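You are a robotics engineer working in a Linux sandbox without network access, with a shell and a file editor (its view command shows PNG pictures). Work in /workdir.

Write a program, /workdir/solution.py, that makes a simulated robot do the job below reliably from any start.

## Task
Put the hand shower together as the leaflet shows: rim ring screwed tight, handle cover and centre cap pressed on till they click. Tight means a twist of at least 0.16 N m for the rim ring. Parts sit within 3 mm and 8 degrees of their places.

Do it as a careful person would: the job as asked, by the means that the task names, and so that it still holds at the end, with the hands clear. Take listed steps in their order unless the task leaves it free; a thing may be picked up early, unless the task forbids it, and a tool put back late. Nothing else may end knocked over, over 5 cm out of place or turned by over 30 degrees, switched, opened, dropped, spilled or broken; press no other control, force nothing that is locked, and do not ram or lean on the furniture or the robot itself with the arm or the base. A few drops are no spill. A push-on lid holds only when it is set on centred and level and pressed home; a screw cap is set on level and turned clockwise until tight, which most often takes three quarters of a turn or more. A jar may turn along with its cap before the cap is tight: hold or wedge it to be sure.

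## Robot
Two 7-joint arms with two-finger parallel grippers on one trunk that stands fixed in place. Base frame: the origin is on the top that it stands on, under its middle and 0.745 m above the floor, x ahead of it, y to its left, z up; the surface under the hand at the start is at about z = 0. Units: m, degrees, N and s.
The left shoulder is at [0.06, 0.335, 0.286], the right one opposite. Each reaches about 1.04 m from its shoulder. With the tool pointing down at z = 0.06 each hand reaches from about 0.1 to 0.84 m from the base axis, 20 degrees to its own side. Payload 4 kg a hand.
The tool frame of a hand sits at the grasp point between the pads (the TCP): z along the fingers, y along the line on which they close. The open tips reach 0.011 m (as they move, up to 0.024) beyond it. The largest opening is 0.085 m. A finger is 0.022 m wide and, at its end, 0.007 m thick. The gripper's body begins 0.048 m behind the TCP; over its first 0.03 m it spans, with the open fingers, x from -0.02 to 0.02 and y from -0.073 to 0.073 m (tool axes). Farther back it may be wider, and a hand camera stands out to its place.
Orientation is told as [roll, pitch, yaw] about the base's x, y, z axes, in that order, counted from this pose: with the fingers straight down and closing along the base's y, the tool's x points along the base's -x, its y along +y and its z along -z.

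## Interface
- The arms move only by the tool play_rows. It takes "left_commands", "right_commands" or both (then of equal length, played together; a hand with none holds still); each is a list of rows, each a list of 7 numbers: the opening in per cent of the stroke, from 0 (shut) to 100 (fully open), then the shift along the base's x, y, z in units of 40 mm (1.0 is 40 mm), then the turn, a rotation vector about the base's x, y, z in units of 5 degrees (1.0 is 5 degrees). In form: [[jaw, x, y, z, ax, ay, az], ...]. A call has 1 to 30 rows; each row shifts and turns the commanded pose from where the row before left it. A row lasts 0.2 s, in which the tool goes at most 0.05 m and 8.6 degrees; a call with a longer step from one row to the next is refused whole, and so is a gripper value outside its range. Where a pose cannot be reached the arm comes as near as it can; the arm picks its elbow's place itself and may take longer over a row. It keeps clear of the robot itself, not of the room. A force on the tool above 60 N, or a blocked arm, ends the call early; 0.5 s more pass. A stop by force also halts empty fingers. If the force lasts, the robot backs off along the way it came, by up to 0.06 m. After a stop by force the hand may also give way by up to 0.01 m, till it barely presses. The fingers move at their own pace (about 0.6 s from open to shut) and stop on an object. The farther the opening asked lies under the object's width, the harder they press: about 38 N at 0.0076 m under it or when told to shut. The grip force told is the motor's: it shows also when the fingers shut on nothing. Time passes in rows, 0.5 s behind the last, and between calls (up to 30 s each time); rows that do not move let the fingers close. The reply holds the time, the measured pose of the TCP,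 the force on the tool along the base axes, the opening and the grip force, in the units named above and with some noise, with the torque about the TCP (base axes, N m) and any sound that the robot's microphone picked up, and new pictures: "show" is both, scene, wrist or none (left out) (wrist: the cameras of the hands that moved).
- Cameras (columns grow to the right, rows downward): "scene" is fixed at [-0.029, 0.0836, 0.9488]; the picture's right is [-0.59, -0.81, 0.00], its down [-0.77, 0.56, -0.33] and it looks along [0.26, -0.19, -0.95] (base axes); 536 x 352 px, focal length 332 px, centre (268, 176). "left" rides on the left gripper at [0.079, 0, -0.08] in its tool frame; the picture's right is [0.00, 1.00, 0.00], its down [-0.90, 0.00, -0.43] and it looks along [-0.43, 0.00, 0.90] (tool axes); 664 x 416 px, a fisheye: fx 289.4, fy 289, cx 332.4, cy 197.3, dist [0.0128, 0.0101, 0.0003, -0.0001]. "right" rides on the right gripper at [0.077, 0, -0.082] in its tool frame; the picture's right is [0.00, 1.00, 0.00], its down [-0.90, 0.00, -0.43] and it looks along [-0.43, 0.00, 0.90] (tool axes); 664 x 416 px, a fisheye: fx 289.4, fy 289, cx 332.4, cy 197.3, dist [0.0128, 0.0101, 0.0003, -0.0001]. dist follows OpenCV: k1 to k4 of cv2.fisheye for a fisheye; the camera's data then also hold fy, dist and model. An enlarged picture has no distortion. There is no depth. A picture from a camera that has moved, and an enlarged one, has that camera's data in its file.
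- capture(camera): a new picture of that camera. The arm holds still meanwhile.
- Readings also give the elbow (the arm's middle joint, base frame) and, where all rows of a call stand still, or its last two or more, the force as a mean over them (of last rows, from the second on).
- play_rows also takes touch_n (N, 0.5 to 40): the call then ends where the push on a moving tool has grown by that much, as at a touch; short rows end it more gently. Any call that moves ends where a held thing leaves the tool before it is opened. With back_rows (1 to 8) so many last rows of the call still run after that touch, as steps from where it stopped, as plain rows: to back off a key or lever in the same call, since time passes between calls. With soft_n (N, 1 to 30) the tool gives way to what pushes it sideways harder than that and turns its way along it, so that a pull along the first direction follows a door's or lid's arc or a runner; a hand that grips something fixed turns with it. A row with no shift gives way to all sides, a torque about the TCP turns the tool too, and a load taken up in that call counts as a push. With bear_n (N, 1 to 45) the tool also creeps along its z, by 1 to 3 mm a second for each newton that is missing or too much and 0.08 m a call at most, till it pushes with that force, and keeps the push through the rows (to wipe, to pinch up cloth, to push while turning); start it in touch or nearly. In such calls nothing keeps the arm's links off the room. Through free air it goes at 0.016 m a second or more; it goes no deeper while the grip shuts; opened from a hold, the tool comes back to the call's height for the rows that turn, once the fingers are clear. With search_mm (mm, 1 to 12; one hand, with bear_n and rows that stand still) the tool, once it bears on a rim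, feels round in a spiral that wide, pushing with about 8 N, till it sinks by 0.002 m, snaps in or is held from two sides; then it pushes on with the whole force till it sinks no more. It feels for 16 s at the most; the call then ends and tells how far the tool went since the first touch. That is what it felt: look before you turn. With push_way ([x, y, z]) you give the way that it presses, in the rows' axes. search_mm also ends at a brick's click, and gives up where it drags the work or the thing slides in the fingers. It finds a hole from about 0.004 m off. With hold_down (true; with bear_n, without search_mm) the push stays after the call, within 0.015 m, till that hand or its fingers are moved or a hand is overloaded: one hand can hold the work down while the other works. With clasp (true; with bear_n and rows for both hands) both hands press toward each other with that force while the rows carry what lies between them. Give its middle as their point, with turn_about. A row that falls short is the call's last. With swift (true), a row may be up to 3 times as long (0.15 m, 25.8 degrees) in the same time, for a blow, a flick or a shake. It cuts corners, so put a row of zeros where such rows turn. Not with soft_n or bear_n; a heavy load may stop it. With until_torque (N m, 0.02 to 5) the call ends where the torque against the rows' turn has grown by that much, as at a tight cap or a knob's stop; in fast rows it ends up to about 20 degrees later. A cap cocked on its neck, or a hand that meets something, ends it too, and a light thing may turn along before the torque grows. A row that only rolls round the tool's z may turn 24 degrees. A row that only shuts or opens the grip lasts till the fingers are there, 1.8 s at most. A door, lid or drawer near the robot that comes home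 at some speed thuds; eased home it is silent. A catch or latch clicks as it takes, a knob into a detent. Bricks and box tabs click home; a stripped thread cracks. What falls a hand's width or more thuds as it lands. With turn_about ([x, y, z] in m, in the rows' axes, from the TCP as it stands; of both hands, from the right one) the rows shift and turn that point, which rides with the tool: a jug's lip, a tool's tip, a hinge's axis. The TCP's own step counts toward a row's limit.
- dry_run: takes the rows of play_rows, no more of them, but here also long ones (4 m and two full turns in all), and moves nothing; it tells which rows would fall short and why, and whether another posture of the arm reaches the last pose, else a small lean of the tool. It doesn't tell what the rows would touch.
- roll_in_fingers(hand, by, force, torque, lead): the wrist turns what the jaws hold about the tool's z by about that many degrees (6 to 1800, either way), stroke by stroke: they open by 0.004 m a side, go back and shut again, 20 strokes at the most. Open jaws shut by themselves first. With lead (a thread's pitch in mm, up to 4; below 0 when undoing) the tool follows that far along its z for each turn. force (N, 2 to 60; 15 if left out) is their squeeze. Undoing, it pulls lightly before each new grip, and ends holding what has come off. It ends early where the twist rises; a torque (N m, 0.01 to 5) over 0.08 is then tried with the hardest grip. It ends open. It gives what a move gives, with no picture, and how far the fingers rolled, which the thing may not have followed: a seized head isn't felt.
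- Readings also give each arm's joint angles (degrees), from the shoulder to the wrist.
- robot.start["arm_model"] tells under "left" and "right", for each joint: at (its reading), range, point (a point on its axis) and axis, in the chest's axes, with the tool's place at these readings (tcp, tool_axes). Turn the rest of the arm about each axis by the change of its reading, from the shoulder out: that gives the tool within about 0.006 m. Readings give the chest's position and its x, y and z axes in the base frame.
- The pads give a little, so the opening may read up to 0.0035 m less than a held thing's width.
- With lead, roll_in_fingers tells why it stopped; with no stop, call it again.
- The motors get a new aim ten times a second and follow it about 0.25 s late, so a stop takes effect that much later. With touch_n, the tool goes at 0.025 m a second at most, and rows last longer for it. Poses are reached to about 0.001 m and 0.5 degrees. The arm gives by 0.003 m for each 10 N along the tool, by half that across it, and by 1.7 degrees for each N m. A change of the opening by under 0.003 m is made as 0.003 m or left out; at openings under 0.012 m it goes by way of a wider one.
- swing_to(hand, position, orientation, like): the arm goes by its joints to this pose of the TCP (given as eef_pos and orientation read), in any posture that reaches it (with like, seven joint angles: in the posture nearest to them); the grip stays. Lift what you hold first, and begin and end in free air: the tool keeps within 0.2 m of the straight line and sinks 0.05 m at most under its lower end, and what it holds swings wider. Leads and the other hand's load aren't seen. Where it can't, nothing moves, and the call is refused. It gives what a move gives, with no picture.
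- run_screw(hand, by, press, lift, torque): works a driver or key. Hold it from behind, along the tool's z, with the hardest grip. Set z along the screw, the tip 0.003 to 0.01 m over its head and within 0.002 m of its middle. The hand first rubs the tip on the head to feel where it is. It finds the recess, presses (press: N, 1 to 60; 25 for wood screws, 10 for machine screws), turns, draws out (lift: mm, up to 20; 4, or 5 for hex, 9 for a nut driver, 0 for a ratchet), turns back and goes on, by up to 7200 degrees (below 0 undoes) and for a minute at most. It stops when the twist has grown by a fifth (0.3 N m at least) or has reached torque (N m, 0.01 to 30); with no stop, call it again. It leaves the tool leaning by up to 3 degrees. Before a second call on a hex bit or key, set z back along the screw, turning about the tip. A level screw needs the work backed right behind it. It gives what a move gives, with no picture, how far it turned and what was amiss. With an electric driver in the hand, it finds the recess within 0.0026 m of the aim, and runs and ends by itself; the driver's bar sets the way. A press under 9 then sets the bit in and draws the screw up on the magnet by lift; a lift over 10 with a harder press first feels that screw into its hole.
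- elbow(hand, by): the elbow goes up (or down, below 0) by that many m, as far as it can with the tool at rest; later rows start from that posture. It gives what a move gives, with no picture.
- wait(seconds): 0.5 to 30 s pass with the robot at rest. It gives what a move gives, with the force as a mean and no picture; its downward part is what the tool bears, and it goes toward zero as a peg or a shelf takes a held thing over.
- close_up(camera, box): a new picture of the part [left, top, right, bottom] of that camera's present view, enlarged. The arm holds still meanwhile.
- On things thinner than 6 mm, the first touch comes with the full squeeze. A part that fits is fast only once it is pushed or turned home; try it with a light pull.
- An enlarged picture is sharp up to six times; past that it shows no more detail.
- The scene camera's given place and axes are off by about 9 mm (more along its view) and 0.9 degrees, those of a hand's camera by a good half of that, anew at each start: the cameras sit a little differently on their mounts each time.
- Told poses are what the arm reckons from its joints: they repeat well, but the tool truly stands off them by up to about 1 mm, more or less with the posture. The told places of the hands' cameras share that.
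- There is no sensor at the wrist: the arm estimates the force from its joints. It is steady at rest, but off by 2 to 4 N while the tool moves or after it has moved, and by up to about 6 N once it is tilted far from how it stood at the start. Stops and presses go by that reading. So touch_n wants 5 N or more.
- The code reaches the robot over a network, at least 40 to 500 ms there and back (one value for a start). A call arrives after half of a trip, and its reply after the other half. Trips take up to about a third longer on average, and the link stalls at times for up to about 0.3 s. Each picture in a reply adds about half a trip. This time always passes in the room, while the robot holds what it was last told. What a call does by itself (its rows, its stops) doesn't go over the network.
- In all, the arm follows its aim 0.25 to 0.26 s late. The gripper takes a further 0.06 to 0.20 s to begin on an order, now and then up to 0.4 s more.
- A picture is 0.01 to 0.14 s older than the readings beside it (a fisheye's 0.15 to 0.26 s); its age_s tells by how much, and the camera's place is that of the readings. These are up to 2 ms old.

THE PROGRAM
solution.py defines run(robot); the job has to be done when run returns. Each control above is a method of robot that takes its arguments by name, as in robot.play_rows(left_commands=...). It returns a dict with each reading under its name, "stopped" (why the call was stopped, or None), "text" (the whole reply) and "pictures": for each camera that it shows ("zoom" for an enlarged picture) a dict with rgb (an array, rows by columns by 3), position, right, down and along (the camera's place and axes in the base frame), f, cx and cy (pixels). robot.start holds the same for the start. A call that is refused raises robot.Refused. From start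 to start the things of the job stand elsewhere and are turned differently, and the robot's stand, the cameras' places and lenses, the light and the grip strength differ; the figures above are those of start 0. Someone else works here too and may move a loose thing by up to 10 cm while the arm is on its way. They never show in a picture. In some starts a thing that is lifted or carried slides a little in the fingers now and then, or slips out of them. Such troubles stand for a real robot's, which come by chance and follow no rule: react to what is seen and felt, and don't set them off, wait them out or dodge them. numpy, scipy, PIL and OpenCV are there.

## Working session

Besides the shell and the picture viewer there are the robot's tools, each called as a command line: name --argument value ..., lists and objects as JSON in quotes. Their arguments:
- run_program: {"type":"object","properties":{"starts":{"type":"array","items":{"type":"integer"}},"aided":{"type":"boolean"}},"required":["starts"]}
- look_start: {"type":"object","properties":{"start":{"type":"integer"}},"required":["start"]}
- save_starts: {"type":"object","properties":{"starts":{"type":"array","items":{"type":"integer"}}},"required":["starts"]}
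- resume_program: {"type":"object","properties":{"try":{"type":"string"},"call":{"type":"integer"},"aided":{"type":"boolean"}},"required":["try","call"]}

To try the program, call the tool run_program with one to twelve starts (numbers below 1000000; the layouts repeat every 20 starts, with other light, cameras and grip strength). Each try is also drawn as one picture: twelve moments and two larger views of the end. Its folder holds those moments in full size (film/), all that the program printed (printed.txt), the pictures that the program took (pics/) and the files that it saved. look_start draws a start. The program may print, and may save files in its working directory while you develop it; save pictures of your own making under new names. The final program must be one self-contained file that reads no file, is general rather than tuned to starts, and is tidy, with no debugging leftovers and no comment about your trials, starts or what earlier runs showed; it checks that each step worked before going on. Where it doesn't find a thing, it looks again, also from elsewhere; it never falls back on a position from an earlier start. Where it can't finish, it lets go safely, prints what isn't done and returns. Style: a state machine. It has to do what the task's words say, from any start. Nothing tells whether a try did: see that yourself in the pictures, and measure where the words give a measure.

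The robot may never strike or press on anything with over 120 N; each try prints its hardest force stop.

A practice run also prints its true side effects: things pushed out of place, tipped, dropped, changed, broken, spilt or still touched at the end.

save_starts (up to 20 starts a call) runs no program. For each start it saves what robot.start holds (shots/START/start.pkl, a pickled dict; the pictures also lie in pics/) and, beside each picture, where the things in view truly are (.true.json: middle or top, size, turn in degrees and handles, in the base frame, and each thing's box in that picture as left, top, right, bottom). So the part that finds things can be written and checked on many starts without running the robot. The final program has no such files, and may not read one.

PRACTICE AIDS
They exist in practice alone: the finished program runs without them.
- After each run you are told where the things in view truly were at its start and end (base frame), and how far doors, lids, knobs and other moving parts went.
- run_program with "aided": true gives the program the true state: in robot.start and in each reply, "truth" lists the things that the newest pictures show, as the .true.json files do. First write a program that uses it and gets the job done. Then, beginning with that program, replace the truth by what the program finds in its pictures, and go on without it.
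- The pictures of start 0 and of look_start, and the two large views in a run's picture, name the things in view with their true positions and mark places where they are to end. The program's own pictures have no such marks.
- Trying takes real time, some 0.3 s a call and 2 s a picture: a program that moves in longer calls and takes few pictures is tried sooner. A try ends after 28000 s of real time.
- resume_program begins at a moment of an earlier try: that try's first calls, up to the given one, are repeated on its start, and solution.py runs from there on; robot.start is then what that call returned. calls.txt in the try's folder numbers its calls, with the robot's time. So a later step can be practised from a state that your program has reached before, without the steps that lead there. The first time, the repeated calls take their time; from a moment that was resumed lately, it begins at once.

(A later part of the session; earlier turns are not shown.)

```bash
        return State.INSERT if self.feel_held() else State.SET_ASIDE

    def insert(self):
        """Lowers the part into its place, feeling for the way in if it catches."""
        hand, kind, seat, held = self.hand, self.kind, self.seat, self.held
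        heading = hand.heading
        if kind.long:
            heading += wrap(2 * (seat.yaw - held.yaw - heading)) / 2
        xy = seat.centre[:2] - about_z(heading).apply(held.centre)[:2]
        self.go(xy, TRAVEL_Z, heading)
        hand.arrive(xy, (kind.entry + 3) * MM - held.centre[2])
        self.confirm_hold()
        bottom = max((kind.seat - 3) * MM - held.centre[2], hand.aim[2] - 30 * MM)
        hand.lower(bottom)
        self.confirm_hold()
        if hand.place[2] + held.centre[2] > kind.entered * MM:
            hand.move(rest=2, bear_n=20.0 if kind is CAP else 10.0, search_mm=3.0)
            hand.resync()
            self.confirm_hold()
        if hand.place[2] + held.centre[2] > kind.entered * MM:
            self.misses += 1
            raise Trouble('it does not go in')
        if kind is RING:
            return State.TIGHTEN
        self.held = None
        hand.snapped = hand.snapped and kind in (COVER, CAP)
        self.rise(hand.gap + 10 * MM)
        return State.PRESS if kind in (COVER, CAP) else State.CHECK

    def tighten(self):
        """Screws the ring down till its twist rises."""
        hand, rolled = self.hand, 0.0
        self.held = None
        for _ in range(3):
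            reply = self.robot.roll_in_fingers(hand=hand.side, by=1080.0, force=25.0, torque=0.4, lead=2.0)
            hand.read(reply)
            hand.resync()
            hand.jaw = min(100.0, 100.0 * hand.gap / STROKE)
            rolled += float(re.search(r'fingers rolled: (-?[\d.]+)', hand.text).group(1))
            if 'twist' in hand.text:
                self.rise()
                return State.CHECK
        raise Trouble('it does not get tight')

    def press(self):
        """Presses the part home with the shut fingers, harder step by step, till it snaps."""
        hand, kind = self.hand, self.kind
        top = (kind.seat + kind.size[2] / 2) * MM + tip_length(0.0)
        if not hand.snapped:
            self.go(self.seat.centre[:2], TRAVEL_Z, gap=0.0, rest=2)
            hand.arrive(self.seat.centre[:2], top + 9 * MM)
            hand.lower(top - 4 * MM)
            idle = hand.push
            while not hand.snapped and hand.push - idle < 50 and hand.aim[2] > top - 20 * MM:
                if hand.move(z=hand.aim[2] - (3.0 if hand.push - idle < 35 else 1.2) * MM, step=1.5 * MM, rest=1):
                    break
            self.rise()
        if not hand.snapped:
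            raise Trouble('it does not click')
        return State.CHECK

    def check(self):
        """Looks whether the part sits in its place."""
        hand, kind, seat = self.hand, self.kind, self.seat
        heading = self.seat_heading(hand, seat.centre)
        self.look_from(seat.centre[:2] - 0.045 * way(heading), TRAVEL_Z, heading, gap=STROKE)
        picture = hand.view(seat.centre, kind.size[0] * MM / 2 + 0.018)
        rough = sweep([picture], kind.shape, along_sight(picture, seat, range(-24, 4, 3)), 10, 0.8)
        sighting = settle([picture], kind.shape, rough, (2, 2, 3, 4 * (not kind.long), 4, 3 * kind.long), frame=seat.turn)
        self.report = (sighting, picture)
        self.todo.pop(0)
        self.begin_part()
        hand.snapped = False
        return State.APPROACH if self.todo else State.FINISH

    def recover(self):
        """Gets clear, and goes on from what the hand holds."""
        hand = self.hand
        if not self.holding():
            self.held = None
            if hand.gap < STROKE - 20 * MM and not hand.parked:
                hand.grip(hand.gap + 10 * MM)
        self.rise()
        if self.body is None:
            return State.FIND_BOARD
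        if self.held is not None:
            return State.ALIGN if self.misses % 2 else State.SET_ASIDE
        return State.APPROACH

    def finish(self):
        """Lets go of anything that is held, clears the hands away and tells what is not done."""
        for step in (self.rise, self.set_aside, self.hand.park):
            try:
                if step != self.set_aside or (self.holding() and self.body is not None):
                    step()
            except (Trouble, self.robot.Refused) as trouble:
                print(trouble)
        print('Not done: ' + ', '.join(kind.name for kind in self.todo) if self.todo else 'The hand shower is assembled.')


def run(robot):
    Job(robot).run()
E
cat > src/90_dev.py <<'E'


# ======== development hooks
import pickle as _pk
_LOG=open('log.txt','w'); _N=[0]; _J=[None]; _T={}; _CLK=[0]; _CALLS=[0]
def _log(*a): print(f'[{_CALLS[0]} {_CLK[0]:.0f}s]',*a,file=_LOG,flush=True)
def _mm(v,d=1): return np.round(np.asarray(v)*1000,d).tolist()
class _Robot:
    def __init__(s,r): s._r=r; s.start=r.start; s.Refused=r.Refused
    def __getattr__(s,n):
        f=getattr(s._r,n)
        def g(**k):
            r=f(**k); _CALLS[0]+=1; _CLK[0]=r.get('clock',_CLK[0])
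            for t in r.get('truth') or []: _T[t['name']]=t
            extra=[l for l in r['text'].split('\n') if not re.match(r'(clock|left_|right_|chest|picture|scene|left|right|zoom|truth)',l) and l.strip()]
            if n not in('capture','close_up') and (extra or r['stopped']): _log('   ',n,{a:b for a,b in k.items() if 'commands' not in a and a not in('like',)},'->',' | '.join(extra)[:330])
            return r
        return g
_settle=settle
def settle(pictures,shape,start,*a,**k):
    s=_settle(pictures,shape,start,*a,**k); _LAST.append((pictures,shape,s)); return s
_LAST=[]
def _dump(tag):
    seen={}
    for pictures,shape,s in _LAST:
        for p in pictures: seen[id(p)]=(p,shape,s)
    for p,shape,s in seen.values():
        if type(p) is not Picture: continue
        im=np.ascontiguousarray(p.rgb[...,::-1].copy())
        for e in shape:
            for q in traced(p,e,s.pose)[1]:
                if abs(q).max()<1e4: cv2.circle(im,(int(q[0]*8),int(q[1]*8)),7,(0,255,255),-1,cv2.LINE_AA,3)
        _N[0]+=1; cv2.imwrite(f'o{_N[0]:03d}_{tag}.jpg',im)
        _pk.dump(dict(rgb=cv2.imencode('.png',p.rgb)[1],f=p.f,fy=p.fy,cx=p.cx,cy=p.cy,dist=p.dist,place=p.place,axes=p.axes,tint=p.tint,centre=s.pose.centre,quat=s.pose.turn.as_quat(),truth=dict(_T),tool=(_J[0].hand.place,_J[0].hand.turn.as_quat(),_J[0].hand.gap)),open(f'o{_N[0]:03d}_{tag}.pkl','wb')) if KEEP else None
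    for pictures,shape,s in _LAST[-3:]:
        _log(f'      fit {tag} o{_N[0]:03d} c={_mm(s.pose.centre)} tilt={s.pose.tilt:.1f} yaw={s.pose.yaw:.1f} sup={s.support:.2f}')
    _LAST.clear()
def _truth(k):
    t=_T.get(k.name); return '' if not t else f"TRUE {_mm(t['centre'],0)} tilt {t['tilt']} yaw {t['yaw']}"
def _hook(name):
    f=getattr(Job,name)
    def g(s,*a,**k):
        _J[0]=s; kind=s.todo[0] if s.todo else CAP; r=None
        try:
            r=f(s,*a,**k); return r
        except Exception as e:
            r=f'!! {e}'; raise
        finally:
            if name=='calibrate': del _LAST[:-1]
            _dump(name+'_'+kind.name.split()[0]+kind.name.split()[1][0]); h=s.hand; x=''
            if name=='calibrate' and h.mount is not None: x=f'mount {_mm(h.mount[:3])} {np.round(np.degrees(h.mount[3:]),2).tolist()}'
            if name=='approach' and s.grasp: x=f'grasp {s.grasp.hand.side} hd {s.grasp.heading:.0f} tips {s.grasp.tips*1000:.1f} cost {s.grasp.cost:.1f}'
            if name in('pick','feel_held') and s.held: x=f'held {_mm(s.held.centre)} tilt {s.held.tilt:.1f} yaw {s.held.yaw:.1f}'
            if name=='survey': x=str({k.name[:6]:_mm(p.centre[:2],0) for k,p in s.lying.items()})
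            if name=='check' and s.seat: x=f'seat {_mm(s.seat.centre)}'
            _log(f"{name} {kind.name} -> {getattr(r,'name',r) if not isinstance(r,Pose) else 'pose'} | {h.side[0]} {_mm(h.place)} hd {h.heading:.0f} gap {h.gap*1000:.1f} {x} {_truth(kind)}")
    setattr(Job,name,g)
for _n in [s.name.lower() for s in State]+['calibrate','find_seat','feel_held']:
    if _n!='align': _hook(_n)
_lower=Hand.lower
def _lw(s,z,*a):
    p=s.place.copy(); r=_lower(s,z,*a); j=_J[0]
    _log(f'      lower from {_mm(p)} to {z*1000:.1f}: touch={r} at {_mm(s.place)} tips {s.tips*1000:.1f}'+(f' part z {(s.place[2]+j.held.centre[2])*1000:.1f}' if j and j.held else '')); return r
Hand.lower=_lw
KEEP=True
def run(robot):
    Job(_Robot(robot)).run()
E
cat > build.sh <<'E'
#!/bin/sh
cd /workdir
cat src/[1-7]0_*.py > final.py
if [ "$1" = final ]; then cp final.py solution.py; else cat final.py src/90_dev.py > solution.py; fi
python3 -m py_compile solution.py && wc -l solution.py
E
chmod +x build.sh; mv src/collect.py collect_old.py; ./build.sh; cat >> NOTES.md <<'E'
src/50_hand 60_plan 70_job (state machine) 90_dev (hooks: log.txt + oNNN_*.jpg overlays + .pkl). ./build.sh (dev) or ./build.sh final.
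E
```

```text
1313 solution.py
```

run_program --starts '[21,24]' --aided true

```text
start 21: the program ran to its end; ended at 752 s after 415 calls; force stops 0; side effects: none; picture: runs/027_start21/film.png
truly, at the start (base frame, m): bead cartridge middle [0.524, -0.223, 0.02], turned -129.0 degrees; swirl wheel middle [0.21, 0.067, 0.016], turned 165.0 degrees; spreader plate middle [0.289, -0.238, 0.016], turned 139.0 degrees; nozzle plate middle [0.323, 0.013, 0.018], turned -60.0 degrees; rim seal middle [0.177, -0.014, 0.022], turned -45.0 degrees; handle cover middle [0.552, -0.299, 0.019], turned -141.0 degrees; rim ring middle [0.374, -0.303, 0.019], turned 79.0 degrees; centre cap middle [0.491, -0.166, 0.018], turned 2.0 degrees; hand shower leaflet middle [0.53, 0.044, 0.133], turned -47.0 degrees; shower body middle [0.376, -0.178, 0.033], turned -45.0 degrees; hand shower board middle [0.368, -0.142, 0.015], turned -45.0 degrees
truly, at the end (base frame, m): bead cartridge middle [0.398, -0.2, 0.025], turned 135.0 degrees; swirl wheel middle [0.33, -0.131, 0.022], turned 164.0 degrees; spreader plate middle [0.33, -0.131, 0.03], turned 140.0 degrees; nozzle plate middle [0.33, -0.131, 0.04], turned -48.0 degrees; rim seal middle [0.172, -0.021, 0.021], turned -2.0 degrees; handle cover middle [0.397, -0.199, 0.03], turned 135.0 degrees; rim ring middle [0.374, -0.303, 0.019], turned 79.0 degrees; centre cap middle [0.492, -0.166, 0.018], turned 2.0 degrees
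rim seal: it slipped out of the fingers
rim seal: it slipped out of the fingers
rim seal: it slipped out of the fingers
rim seal: it slipped out of the fingers
rim seal: it slipped out of the fingers
rim seal: it slipped out of the fingers
rim seal: it slipped out of the fingers
rim seal: it slipped out of the fingers
rim seal: it slipped out of the fingers
rim seal: it slipped out of the fingers
rim seal: it slipped out of the fingers
rim seal: it slipped out of the fingers
rim seal: it slipped out of the fingers
rim seal: it slipped out of the fingers
rim seal: it slipped out of the fingers
Not done: rim seal, rim ring, centre cap

start 24: the program ran to its end; ended at 682 s after 441 calls; force stops 0; side effects: none; picture: runs/027_start24/film.png
truly, at the start (base frame, m): bead cartridge middle [0.433, -0.344, 0.021], turned -52.0 degrees; swirl wheel middle [0.253, 0.153, 0.014], turned -97.0 degrees; spreader plate middle [0.27, -0.091, 0.016], turned 27.0 degrees; nozzle plate middle [0.299, 0.009, 0.018], turned -67.0 degrees; rim seal middle [0.177, -0.014, 0.022], turned -45.0 degrees; handle cover middle [0.57, -0.272, 0.019], turned 126.0 degrees; rim ring middle [0.33, -0.254, 0.019], turned 75.0 degrees; centre cap middle [0.395, -0.107, 0.018], turned 7.0 degrees; hand shower leaflet middle [0.55, 0.041, 0.133], turned -45.0 degrees; shower body middle [0.376, -0.178, 0.033], turned -45.0 degrees; hand shower board middle [0.368, -0.141, 0.015], turned -45.0 degrees; blue pyjama top middle [0.794, -0.28, 0.039], its own corners (two of the hem, then the upper outer ends) [[0.778, -0.468, 0.002], [0.981, -0.263, 0.002], [0.859, -0.246, 0.047], [0.758, -0.34, 0.047]], the middle of its top edge [0.866, -0.35, 0.047], 43% lying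 open
truly, at the end (base frame, m): bead cartridge middle [0.397, -0.198, 0.024], turned -44.0 degrees; swirl wheel middle [0.328, -0.13, 0.022], turned 161.0 degrees; spreader plate middle [0.328, -0.13, 0.03], turned -6.0 degrees; nozzle plate middle [0.328, -0.13, 0.04], turned -65.0 degrees; rim seal middle [0.179, -0.007, 0.021], turned -22.0 degrees; handle cover middle [0.396, -0.198, 0.03], turned 135.0 degrees; rim ring middle [0.33, -0.254, 0.019], turned 75.0 degrees; centre cap middle [0.394, -0.108, 0.018], turned 7.0 degrees
bead cartridge: the fingers did not close on it
bead cartridge: it is not where it was seen
rim seal: it slipped out of the fingers
rim seal: it slipped out of the fingers
rim seal: it slipped out of the fingers
rim seal: it slipped out of the fingers
rim seal: it slipped out of the fingers
rim seal: it slipped out of the fingers
rim seal: it slipped out of the fingers
rim seal: it slipped out of the fingers
rim seal: it slipped out of the fingers
rim seal: it slipped out of the fingers
rim seal: it slipped out of the fingers
rim seal: it slipped out of the fingers
rim seal: it slipped out of the fingers
rim seal: it is not in view
rim seal: it slipped out of the fingers
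Not done: rim seal, rim ring, centre cap
```

```bash
cd /workdir && ls && wc -l src/* && cat runs/027_start21/log.txt | tail -80
```

```text
__pycache__
build.sh
cal.pkl
collect_old.py
dev.py
ds.py
final.py
lib0.py
m1.py
mont.py
pics
runs
shots
solution.py
src
start0
t1.py
t2.py
t3.py
t4.py
t5.py
t6.py
t7.py
t8.py
t9.py
tab.py
v
x1.npy
   39 src/10_core.py
   95 src/20_picture.py
  229 src/30_fit.py
  155 src/40_things.py
  161 src/50_hand.py
   91 src/60_plan.py
  476 src/70_job.py
   67 src/90_dev.py
 1313 total
[262 473s] survey rim seal -> APPROACH | r [333.3, -177.0, 299.6] hd 45 gap 85.2 {'rim se': [178.0, -18.0], 'rim ri': [375.0, -304.0], 'centre': [493.0, -166.0]} TRUE [178.0, -19.0, 22.0] tilt 8 yaw -8.0
[266 480s]       fit approach_rims o038 c=[178.8, -18.7, 22.0] tilt=0.0 yaw=0.0 sup=0.44
[266 480s]       fit approach_rims o038 c=[178.6, -18.6, 21.5] tilt=7.5 yaw=0.4 sup=0.92
[266 480s] approach rim seal -> PICK | r [157.3, -68.0, 114.6] hd -0 gap 85.2 grasp right hd 100 tips 18.0 cost 7.2 TRUE [178.0, -19.0, 22.0] tilt 8 yaw -8.0
[273 495s]       lower from [178.2, -18.5, 51.4] to 37.3: touch=False at [178.8, -18.7, 36.3] tips 19.5
[275 498s]     play_rows {} -> stopped in row 2 (right hand): the held thing left the tool; the commanded pose is now the measured one
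[275 498s] pick rim seal -> !! it slipped out of the fingers | r [178.0, -18.8, 63.6] hd 100 gap 8.0  TRUE [179.0, -19.0, 23.0] tilt 10 yaw -9.0
[277 501s] recover rim seal -> APPROACH | r [178.4, -19.1, 105.0] hd 100 gap 18.0  TRUE [180.0, -19.0, 21.0] tilt 14 yaw -9.0
[277 501s] approach rim seal -> SURVEY | r [178.4, -19.1, 105.0] hd 100 gap 18.0 grasp right hd 100 tips 18.0 cost 7.2 TRUE [180.0, -19.0, 21.0] tilt 14 yaw -9.0
[279 504s] survey rim seal -> APPROACH | r [333.4, -177.3, 300.5] hd 45 gap 85.2 {'rim se': [178.0, -18.0], 'rim ri': [376.0, -305.0], 'centre': [493.0, -166.0]} TRUE [180.0, -19.0, 21.0] tilt 14 yaw -9.0
[283 510s]       fit approach_rims o040 c=[180.4, -20.1, 22.0] tilt=0.0 yaw=0.0 sup=0.33
[283 510s]       fit approach_rims o040 c=[179.8, -19.4, 20.7] tilt=13.7 yaw=1.3 sup=0.94
[283 510s] approach rim seal -> PICK | r [171.0, -72.3, 115.1] hd 15 gap 85.2 grasp right hd 114 tips 17.2 cost 6.9 TRUE [180.0, -19.0, 21.0] tilt 14 yaw -9.0
[290 525s]       lower from [180.4, -21.7, 50.6] to 36.5: touch=False at [181.0, -21.9, 35.4] tips 18.5
[292 528s]     play_rows {} -> stopped in row 2 (right hand): the held thing left the tool; the commanded pose is now the measured one
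[293 529s] pick rim seal -> !! it slipped out of the fingers | r [181.3, -22.2, 63.6] hd 114 gap 0.0  TRUE [177.0, -20.0, 21.0] tilt 14 yaw -4.0
[295 532s] recover rim seal -> APPROACH | r [181.3, -22.5, 105.5] hd 114 gap 10.0  TRUE [177.0, -20.0, 21.0] tilt 14 yaw -4.0
[295 532s] approach rim seal -> SURVEY | r [181.3, -22.5, 105.5] hd 114 gap 10.0 grasp right hd 114 tips 17.2 cost 6.9 TRUE [177.0, -20.0, 21.0] tilt 14 yaw -4.0
[297 536s] survey rim seal -> APPROACH | r [332.7, -177.5, 299.7] hd 45 gap 85.2 {'rim se': [176.0, -19.0], 'rim ri': [374.0, -305.0], 'centre': [493.0, -166.0]} TRUE [177.0, -20.0, 21.0] tilt 14 yaw -4.0
[301 542s]       fit approach_rims o042 c=[178.0, -20.8, 22.0] tilt=0.0 yaw=0.0 sup=0.33
[301 542s]       fit approach_rims o042 c=[177.7, -20.1, 20.7] tilt=13.3 yaw=0.0 sup=0.95
[301 542s] approach rim seal -> PICK | r [143.6, -62.4, 114.6] hd -15 gap 85.2 grasp right hd 91 tips 17.2 cost 6.7 TRUE [177.0, -20.0, 21.0] tilt 14 yaw -4.0
[308 557s]       lower from [177.1, -22.8, 51.5] to 36.5: touch=False at [177.3, -23.5, 36.5] tips 19.7
[310 560s]     play_rows {} -> stopped in row 2 (right hand): the held thing left the tool; the commanded pose is now the measured one
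[310 560s] pick rim seal -> !! it slipped out of the fingers | r [177.0, -23.4, 64.0] hd 91 gap 0.0  TRUE [175.0, -20.0, 22.0] tilt 13 yaw -3.0
[312 563s] recover rim seal -> APPROACH | r [176.9, -23.4, 105.6] hd 91 gap 10.0  TRUE [175.0, -20.0, 21.0] tilt 14 yaw -3.0
[312 563s] approach rim seal -> SURVEY | r [176.9, -23.4, 105.6] hd 91 gap 10.0 grasp right hd 91 tips 17.2 cost 6.7 TRUE [175.0, -20.0, 21.0] tilt 14 yaw -3.0
[314 566s] survey rim seal -> APPROACH | r [333.7, -177.5, 300.5] hd 45 gap 84.8 {'rim se': [175.0, -20.0], 'rim ri': [375.0, -304.0], 'centre': [493.0, -166.0]} TRUE [175.0, -20.0, 21.0] tilt 14 yaw -3.0
[318 572s]       fit approach_rims o044 c=[175.1, -21.2, 22.0] tilt=0.0 yaw=0.0 sup=0.30
[318 572s]       fit approach_rims o044 c=[175.0, -20.0, 20.2] tilt=13.4 yaw=-0.1 sup=0.91
[318 572s] approach rim seal -> PICK | r [143.1, -62.8, 114.5] hd -15 gap 84.8 grasp right hd 71 tips 16.7 cost 8.2 TRUE [175.0, -20.0, 21.0] tilt 14 yaw -3.0
[325 587s]       lower from [173.4, -22.4, 51.5] to 36.0: touch=False at [173.8, -22.6, 36.4] tips 19.5
[327 590s]     play_rows {} -> stopped in row 2 (right hand): the held thing left the tool; the commanded pose is now the measured one
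[327 590s] pick rim seal -> !! it slipped out of the fingers | r [173.9, -23.2, 62.6] hd 71 gap 0.0  TRUE [175.0, -21.0, 22.0] tilt 15 yaw -3.0
[329 593s] recover rim seal -> APPROACH | r [173.8, -23.2, 105.4] hd 71 gap 10.0  TRUE [175.0, -20.0, 21.0] tilt 14 yaw -4.0
[329 593s] approach rim seal -> SURVEY | r [173.8, -23.2, 105.4] hd 71 gap 10.0 grasp right hd 71 tips 16.7 cost 8.2 TRUE [175.0, -20.0, 21.0] tilt 14 yaw -4.0
[331 596s] survey rim seal -> APPROACH | r [333.4, -177.6, 300.5] hd 45 gap 85.2 {'rim se': [175.0, -20.0], 'rim ri': [374.0, -305.0], 'centre': [493.0, -166.0]} TRUE [175.0, -20.0, 21.0] tilt 14 yaw -4.0
[335 602s]       fit approach_rims o046 c=[174.8, -21.3, 22.0] tilt=0.0 yaw=0.0 sup=0.31
[335 602s]       fit approach_rims o046 c=[175.0, -20.2, 20.7] tilt=13.5 yaw=-0.3 sup=0.90
[335 602s] approach rim seal -> PICK | r [142.1, -62.5, 115.0] hd -15 gap 85.2 grasp right hd 69 tips 17.2 cost 7.4 TRUE [175.0, -20.0, 21.0] tilt 14 yaw -4.0
[340 615s]       lower from [173.9, -22.9, 51.2] to 36.5: touch=False at [174.0, -22.3, 36.2] tips 19.3
[342 618s]     play_rows {} -> stopped in row 2 (right hand): the held thing left the tool; the commanded pose is now the measured one
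[342 618s] pick rim seal -> !! it slipped out of the fingers | r [173.6, -22.6, 63.2] hd 69 gap 0.0  TRUE [174.0, -21.0, 22.0] tilt 13 yaw -3.0
[344 621s] recover rim seal -> APPROACH | r [173.8, -22.4, 105.4] hd 69 gap 10.0  TRUE [174.0, -21.0, 21.0] tilt 14 yaw -1.0
[344 621s] approach rim seal -> SURVEY | r [173.8, -22.4, 105.4] hd 69 gap 10.0 grasp right hd 69 tips 17.2 cost 7.4 TRUE [174.0, -21.0, 21.0] tilt 14 yaw -1.0
[346 624s] survey rim seal -> APPROACH | r [334.2, -177.3, 300.5] hd 45 gap 85.2 {'rim se': [175.0, -20.0], 'rim ri': [375.0, -304.0], 'centre': [493.0, -166.0]} TRUE [174.0, -21.0, 21.0] tilt 14 yaw -1.0
[350 630s]       fit approach_rims o048 c=[174.0, -21.7, 22.0] tilt=0.0 yaw=0.0 sup=0.31
[350 630s]       fit approach_rims o048 c=[174.4, -20.5, 20.9] tilt=13.6 yaw=-0.5 sup=0.93
[350 630s] approach rim seal -> PICK | r [143.2, -62.1, 114.7] hd -15 gap 85.2 grasp right hd 64 tips 17.4 cost 7.0 TRUE [174.0, -21.0, 21.0] tilt 14 yaw -1.0
[357 644s]       lower from [172.8, -23.6, 52.0] to 36.7: touch=False at [173.6, -23.5, 36.6] tips 19.7
[359 648s]     play_rows {} -> stopped in row 2 (right hand): the held thing left the tool; the commanded pose is now the measured one
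[359 648s] pick rim seal -> !! it slipped out of the fingers | r [173.6, -24.2, 64.3] hd 64 gap 0.0  TRUE [174.0, -22.0, 22.0] tilt 15 yaw -1.0
[361 651s] recover rim seal -> APPROACH | r [173.6, -24.4, 105.3] hd 64 gap 10.0  TRUE [174.0, -21.0, 21.0] tilt 14 yaw -1.0
[361 651s] approach rim seal -> SURVEY | r [173.6, -24.4, 105.3] hd 64 gap 10.0 grasp right hd 64 tips 17.4 cost 7.0 TRUE [174.0, -21.0, 21.0] tilt 14 yaw -1.0
[363 654s] survey rim seal -> APPROACH | r [333.7, -177.2, 300.5] hd 46 gap 84.8 {'rim se': [177.0, -18.0], 'rim ri': [374.0, -305.0], 'centre': [493.0, -167.0]} TRUE [174.0, -21.0, 21.0] tilt 14 yaw -1.0
[367 660s]       fit approach_rims o050 c=[173.7, -20.4, 22.0] tilt=0.0 yaw=0.0 sup=0.30
[367 660s]       fit approach_rims o050 c=[174.8, -20.6, 20.2] tilt=13.4 yaw=-0.3 sup=0.90
[367 660s] approach rim seal -> PICK | r [145.2, -61.5, 114.9] hd -15 gap 84.8 grasp right hd 69 tips 16.7 cost 7.6 TRUE [174.0, -21.0, 21.0] tilt 14 yaw -1.0
[374 675s]       lower from [173.5, -23.8, 51.1] to 36.0: touch=False at [173.9, -23.4, 36.0] tips 19.1
[376 678s]     play_rows {} -> stopped in row 2 (right hand): the held thing left the tool; the commanded pose is now the measured one
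[376 678s] pick rim seal -> !! it slipped out of the fingers | r [173.4, -24.2, 63.0] hd 69 gap 0.0  TRUE [172.0, -19.0, 22.0] tilt 14 yaw 3.0
[378 681s] recover rim seal -> APPROACH | r [173.2, -24.2, 106.2] hd 69 gap 10.0  TRUE [172.0, -18.0, 21.0] tilt 14 yaw 4.0
[378 681s] approach rim seal -> SURVEY | r [173.2, -24.2, 106.2] hd 69 gap 10.0 grasp right hd 69 tips 16.7 cost 7.6 TRUE [172.0, -18.0, 21.0] tilt 14 yaw 4.0
[380 684s] survey rim seal -> APPROACH | r [333.1, -177.6, 300.6] hd 45 gap 85.2 {'rim se': [171.0, -18.0], 'rim ri': [375.0, -304.0], 'centre': [493.0, -166.0]} TRUE [172.0, -18.0, 21.0] tilt 14 yaw 4.0
[384 691s]       fit approach_rims o052 c=[171.9, -19.2, 22.0] tilt=0.0 yaw=0.0 sup=0.30
[384 691s]       fit approach_rims o052 c=[172.9, -18.4, 21.2] tilt=14.2 yaw=-0.5 sup=0.87
[384 691s] approach rim seal -> PICK | r [225.0, -11.2, 115.8] hd 120 gap 85.2 grasp right hd 42 tips 17.7 cost 7.4 TRUE [172.0, -18.0, 21.0] tilt 14 yaw 4.0
[391 705s]       lower from [171.6, -20.5, 52.2] to 37.0: touch=False at [171.3, -20.5, 36.7] tips 19.9
[393 708s]     play_rows {} -> stopped in row 2 (right hand): the held thing left the tool; the commanded pose is now the measured one
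[394 709s] pick rim seal -> !! it slipped out of the fingers | r [171.4, -20.5, 64.5] hd 43 gap 0.0  TRUE [173.0, -19.0, 21.0] tilt 14 yaw 3.0
[396 713s] recover rim seal -> APPROACH | r [171.5, -19.7, 105.3] hd 43 gap 10.0  TRUE [172.0, -19.0, 21.0] tilt 14 yaw -1.0
[396 713s] approach rim seal -> SURVEY | r [171.5, -19.7, 105.3] hd 43 gap 10.0 grasp right hd 42 tips 17.7 cost 7.4 TRUE [172.0, -19.0, 21.0] tilt 14 yaw -1.0
[398 716s] survey rim seal -> APPROACH | r [333.6, -177.3, 300.4] hd 45 gap 85.2 {'rim se': [171.0, -20.0], 'rim ri': [375.0, -304.0], 'centre': [493.0, -166.0]} TRUE [172.0, -19.0, 21.0] tilt 14 yaw -1.0
[402 723s]       fit approach_rims o054 c=[171.6, -19.7, 22.0] tilt=0.0 yaw=0.0 sup=0.29
[402 723s]       fit approach_rims o054 c=[172.9, -19.1, 20.0] tilt=13.8 yaw=-0.4 sup=0.86
[402 723s] approach rim seal -> PICK | r [225.1, -12.6, 114.8] hd 120 gap 85.2 grasp right hd 43 tips 16.5 cost 6.4 TRUE [172.0, -19.0, 21.0] tilt 14 yaw -1.0
[409 737s]       lower from [171.4, -21.2, 50.9] to 35.8: touch=False at [171.5, -21.4, 35.4] tips 18.6
[411 740s]     play_rows {} -> stopped in row 2 (right hand): the held thing left the tool; the commanded pose is now the measured one
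[412 742s] pick rim seal -> !! it slipped out of the fingers | r [170.9, -21.4, 63.3] hd 43 gap 0.0  TRUE [172.0, -21.0, 21.0] tilt 14 yaw -2.0
[415 752s] finish rim seal -> None | r [265.6, -580.2, 360.0] hd -50 gap 0.0  TRUE [172.0, -21.0, 21.0] tilt 14 yaw -2.0
```

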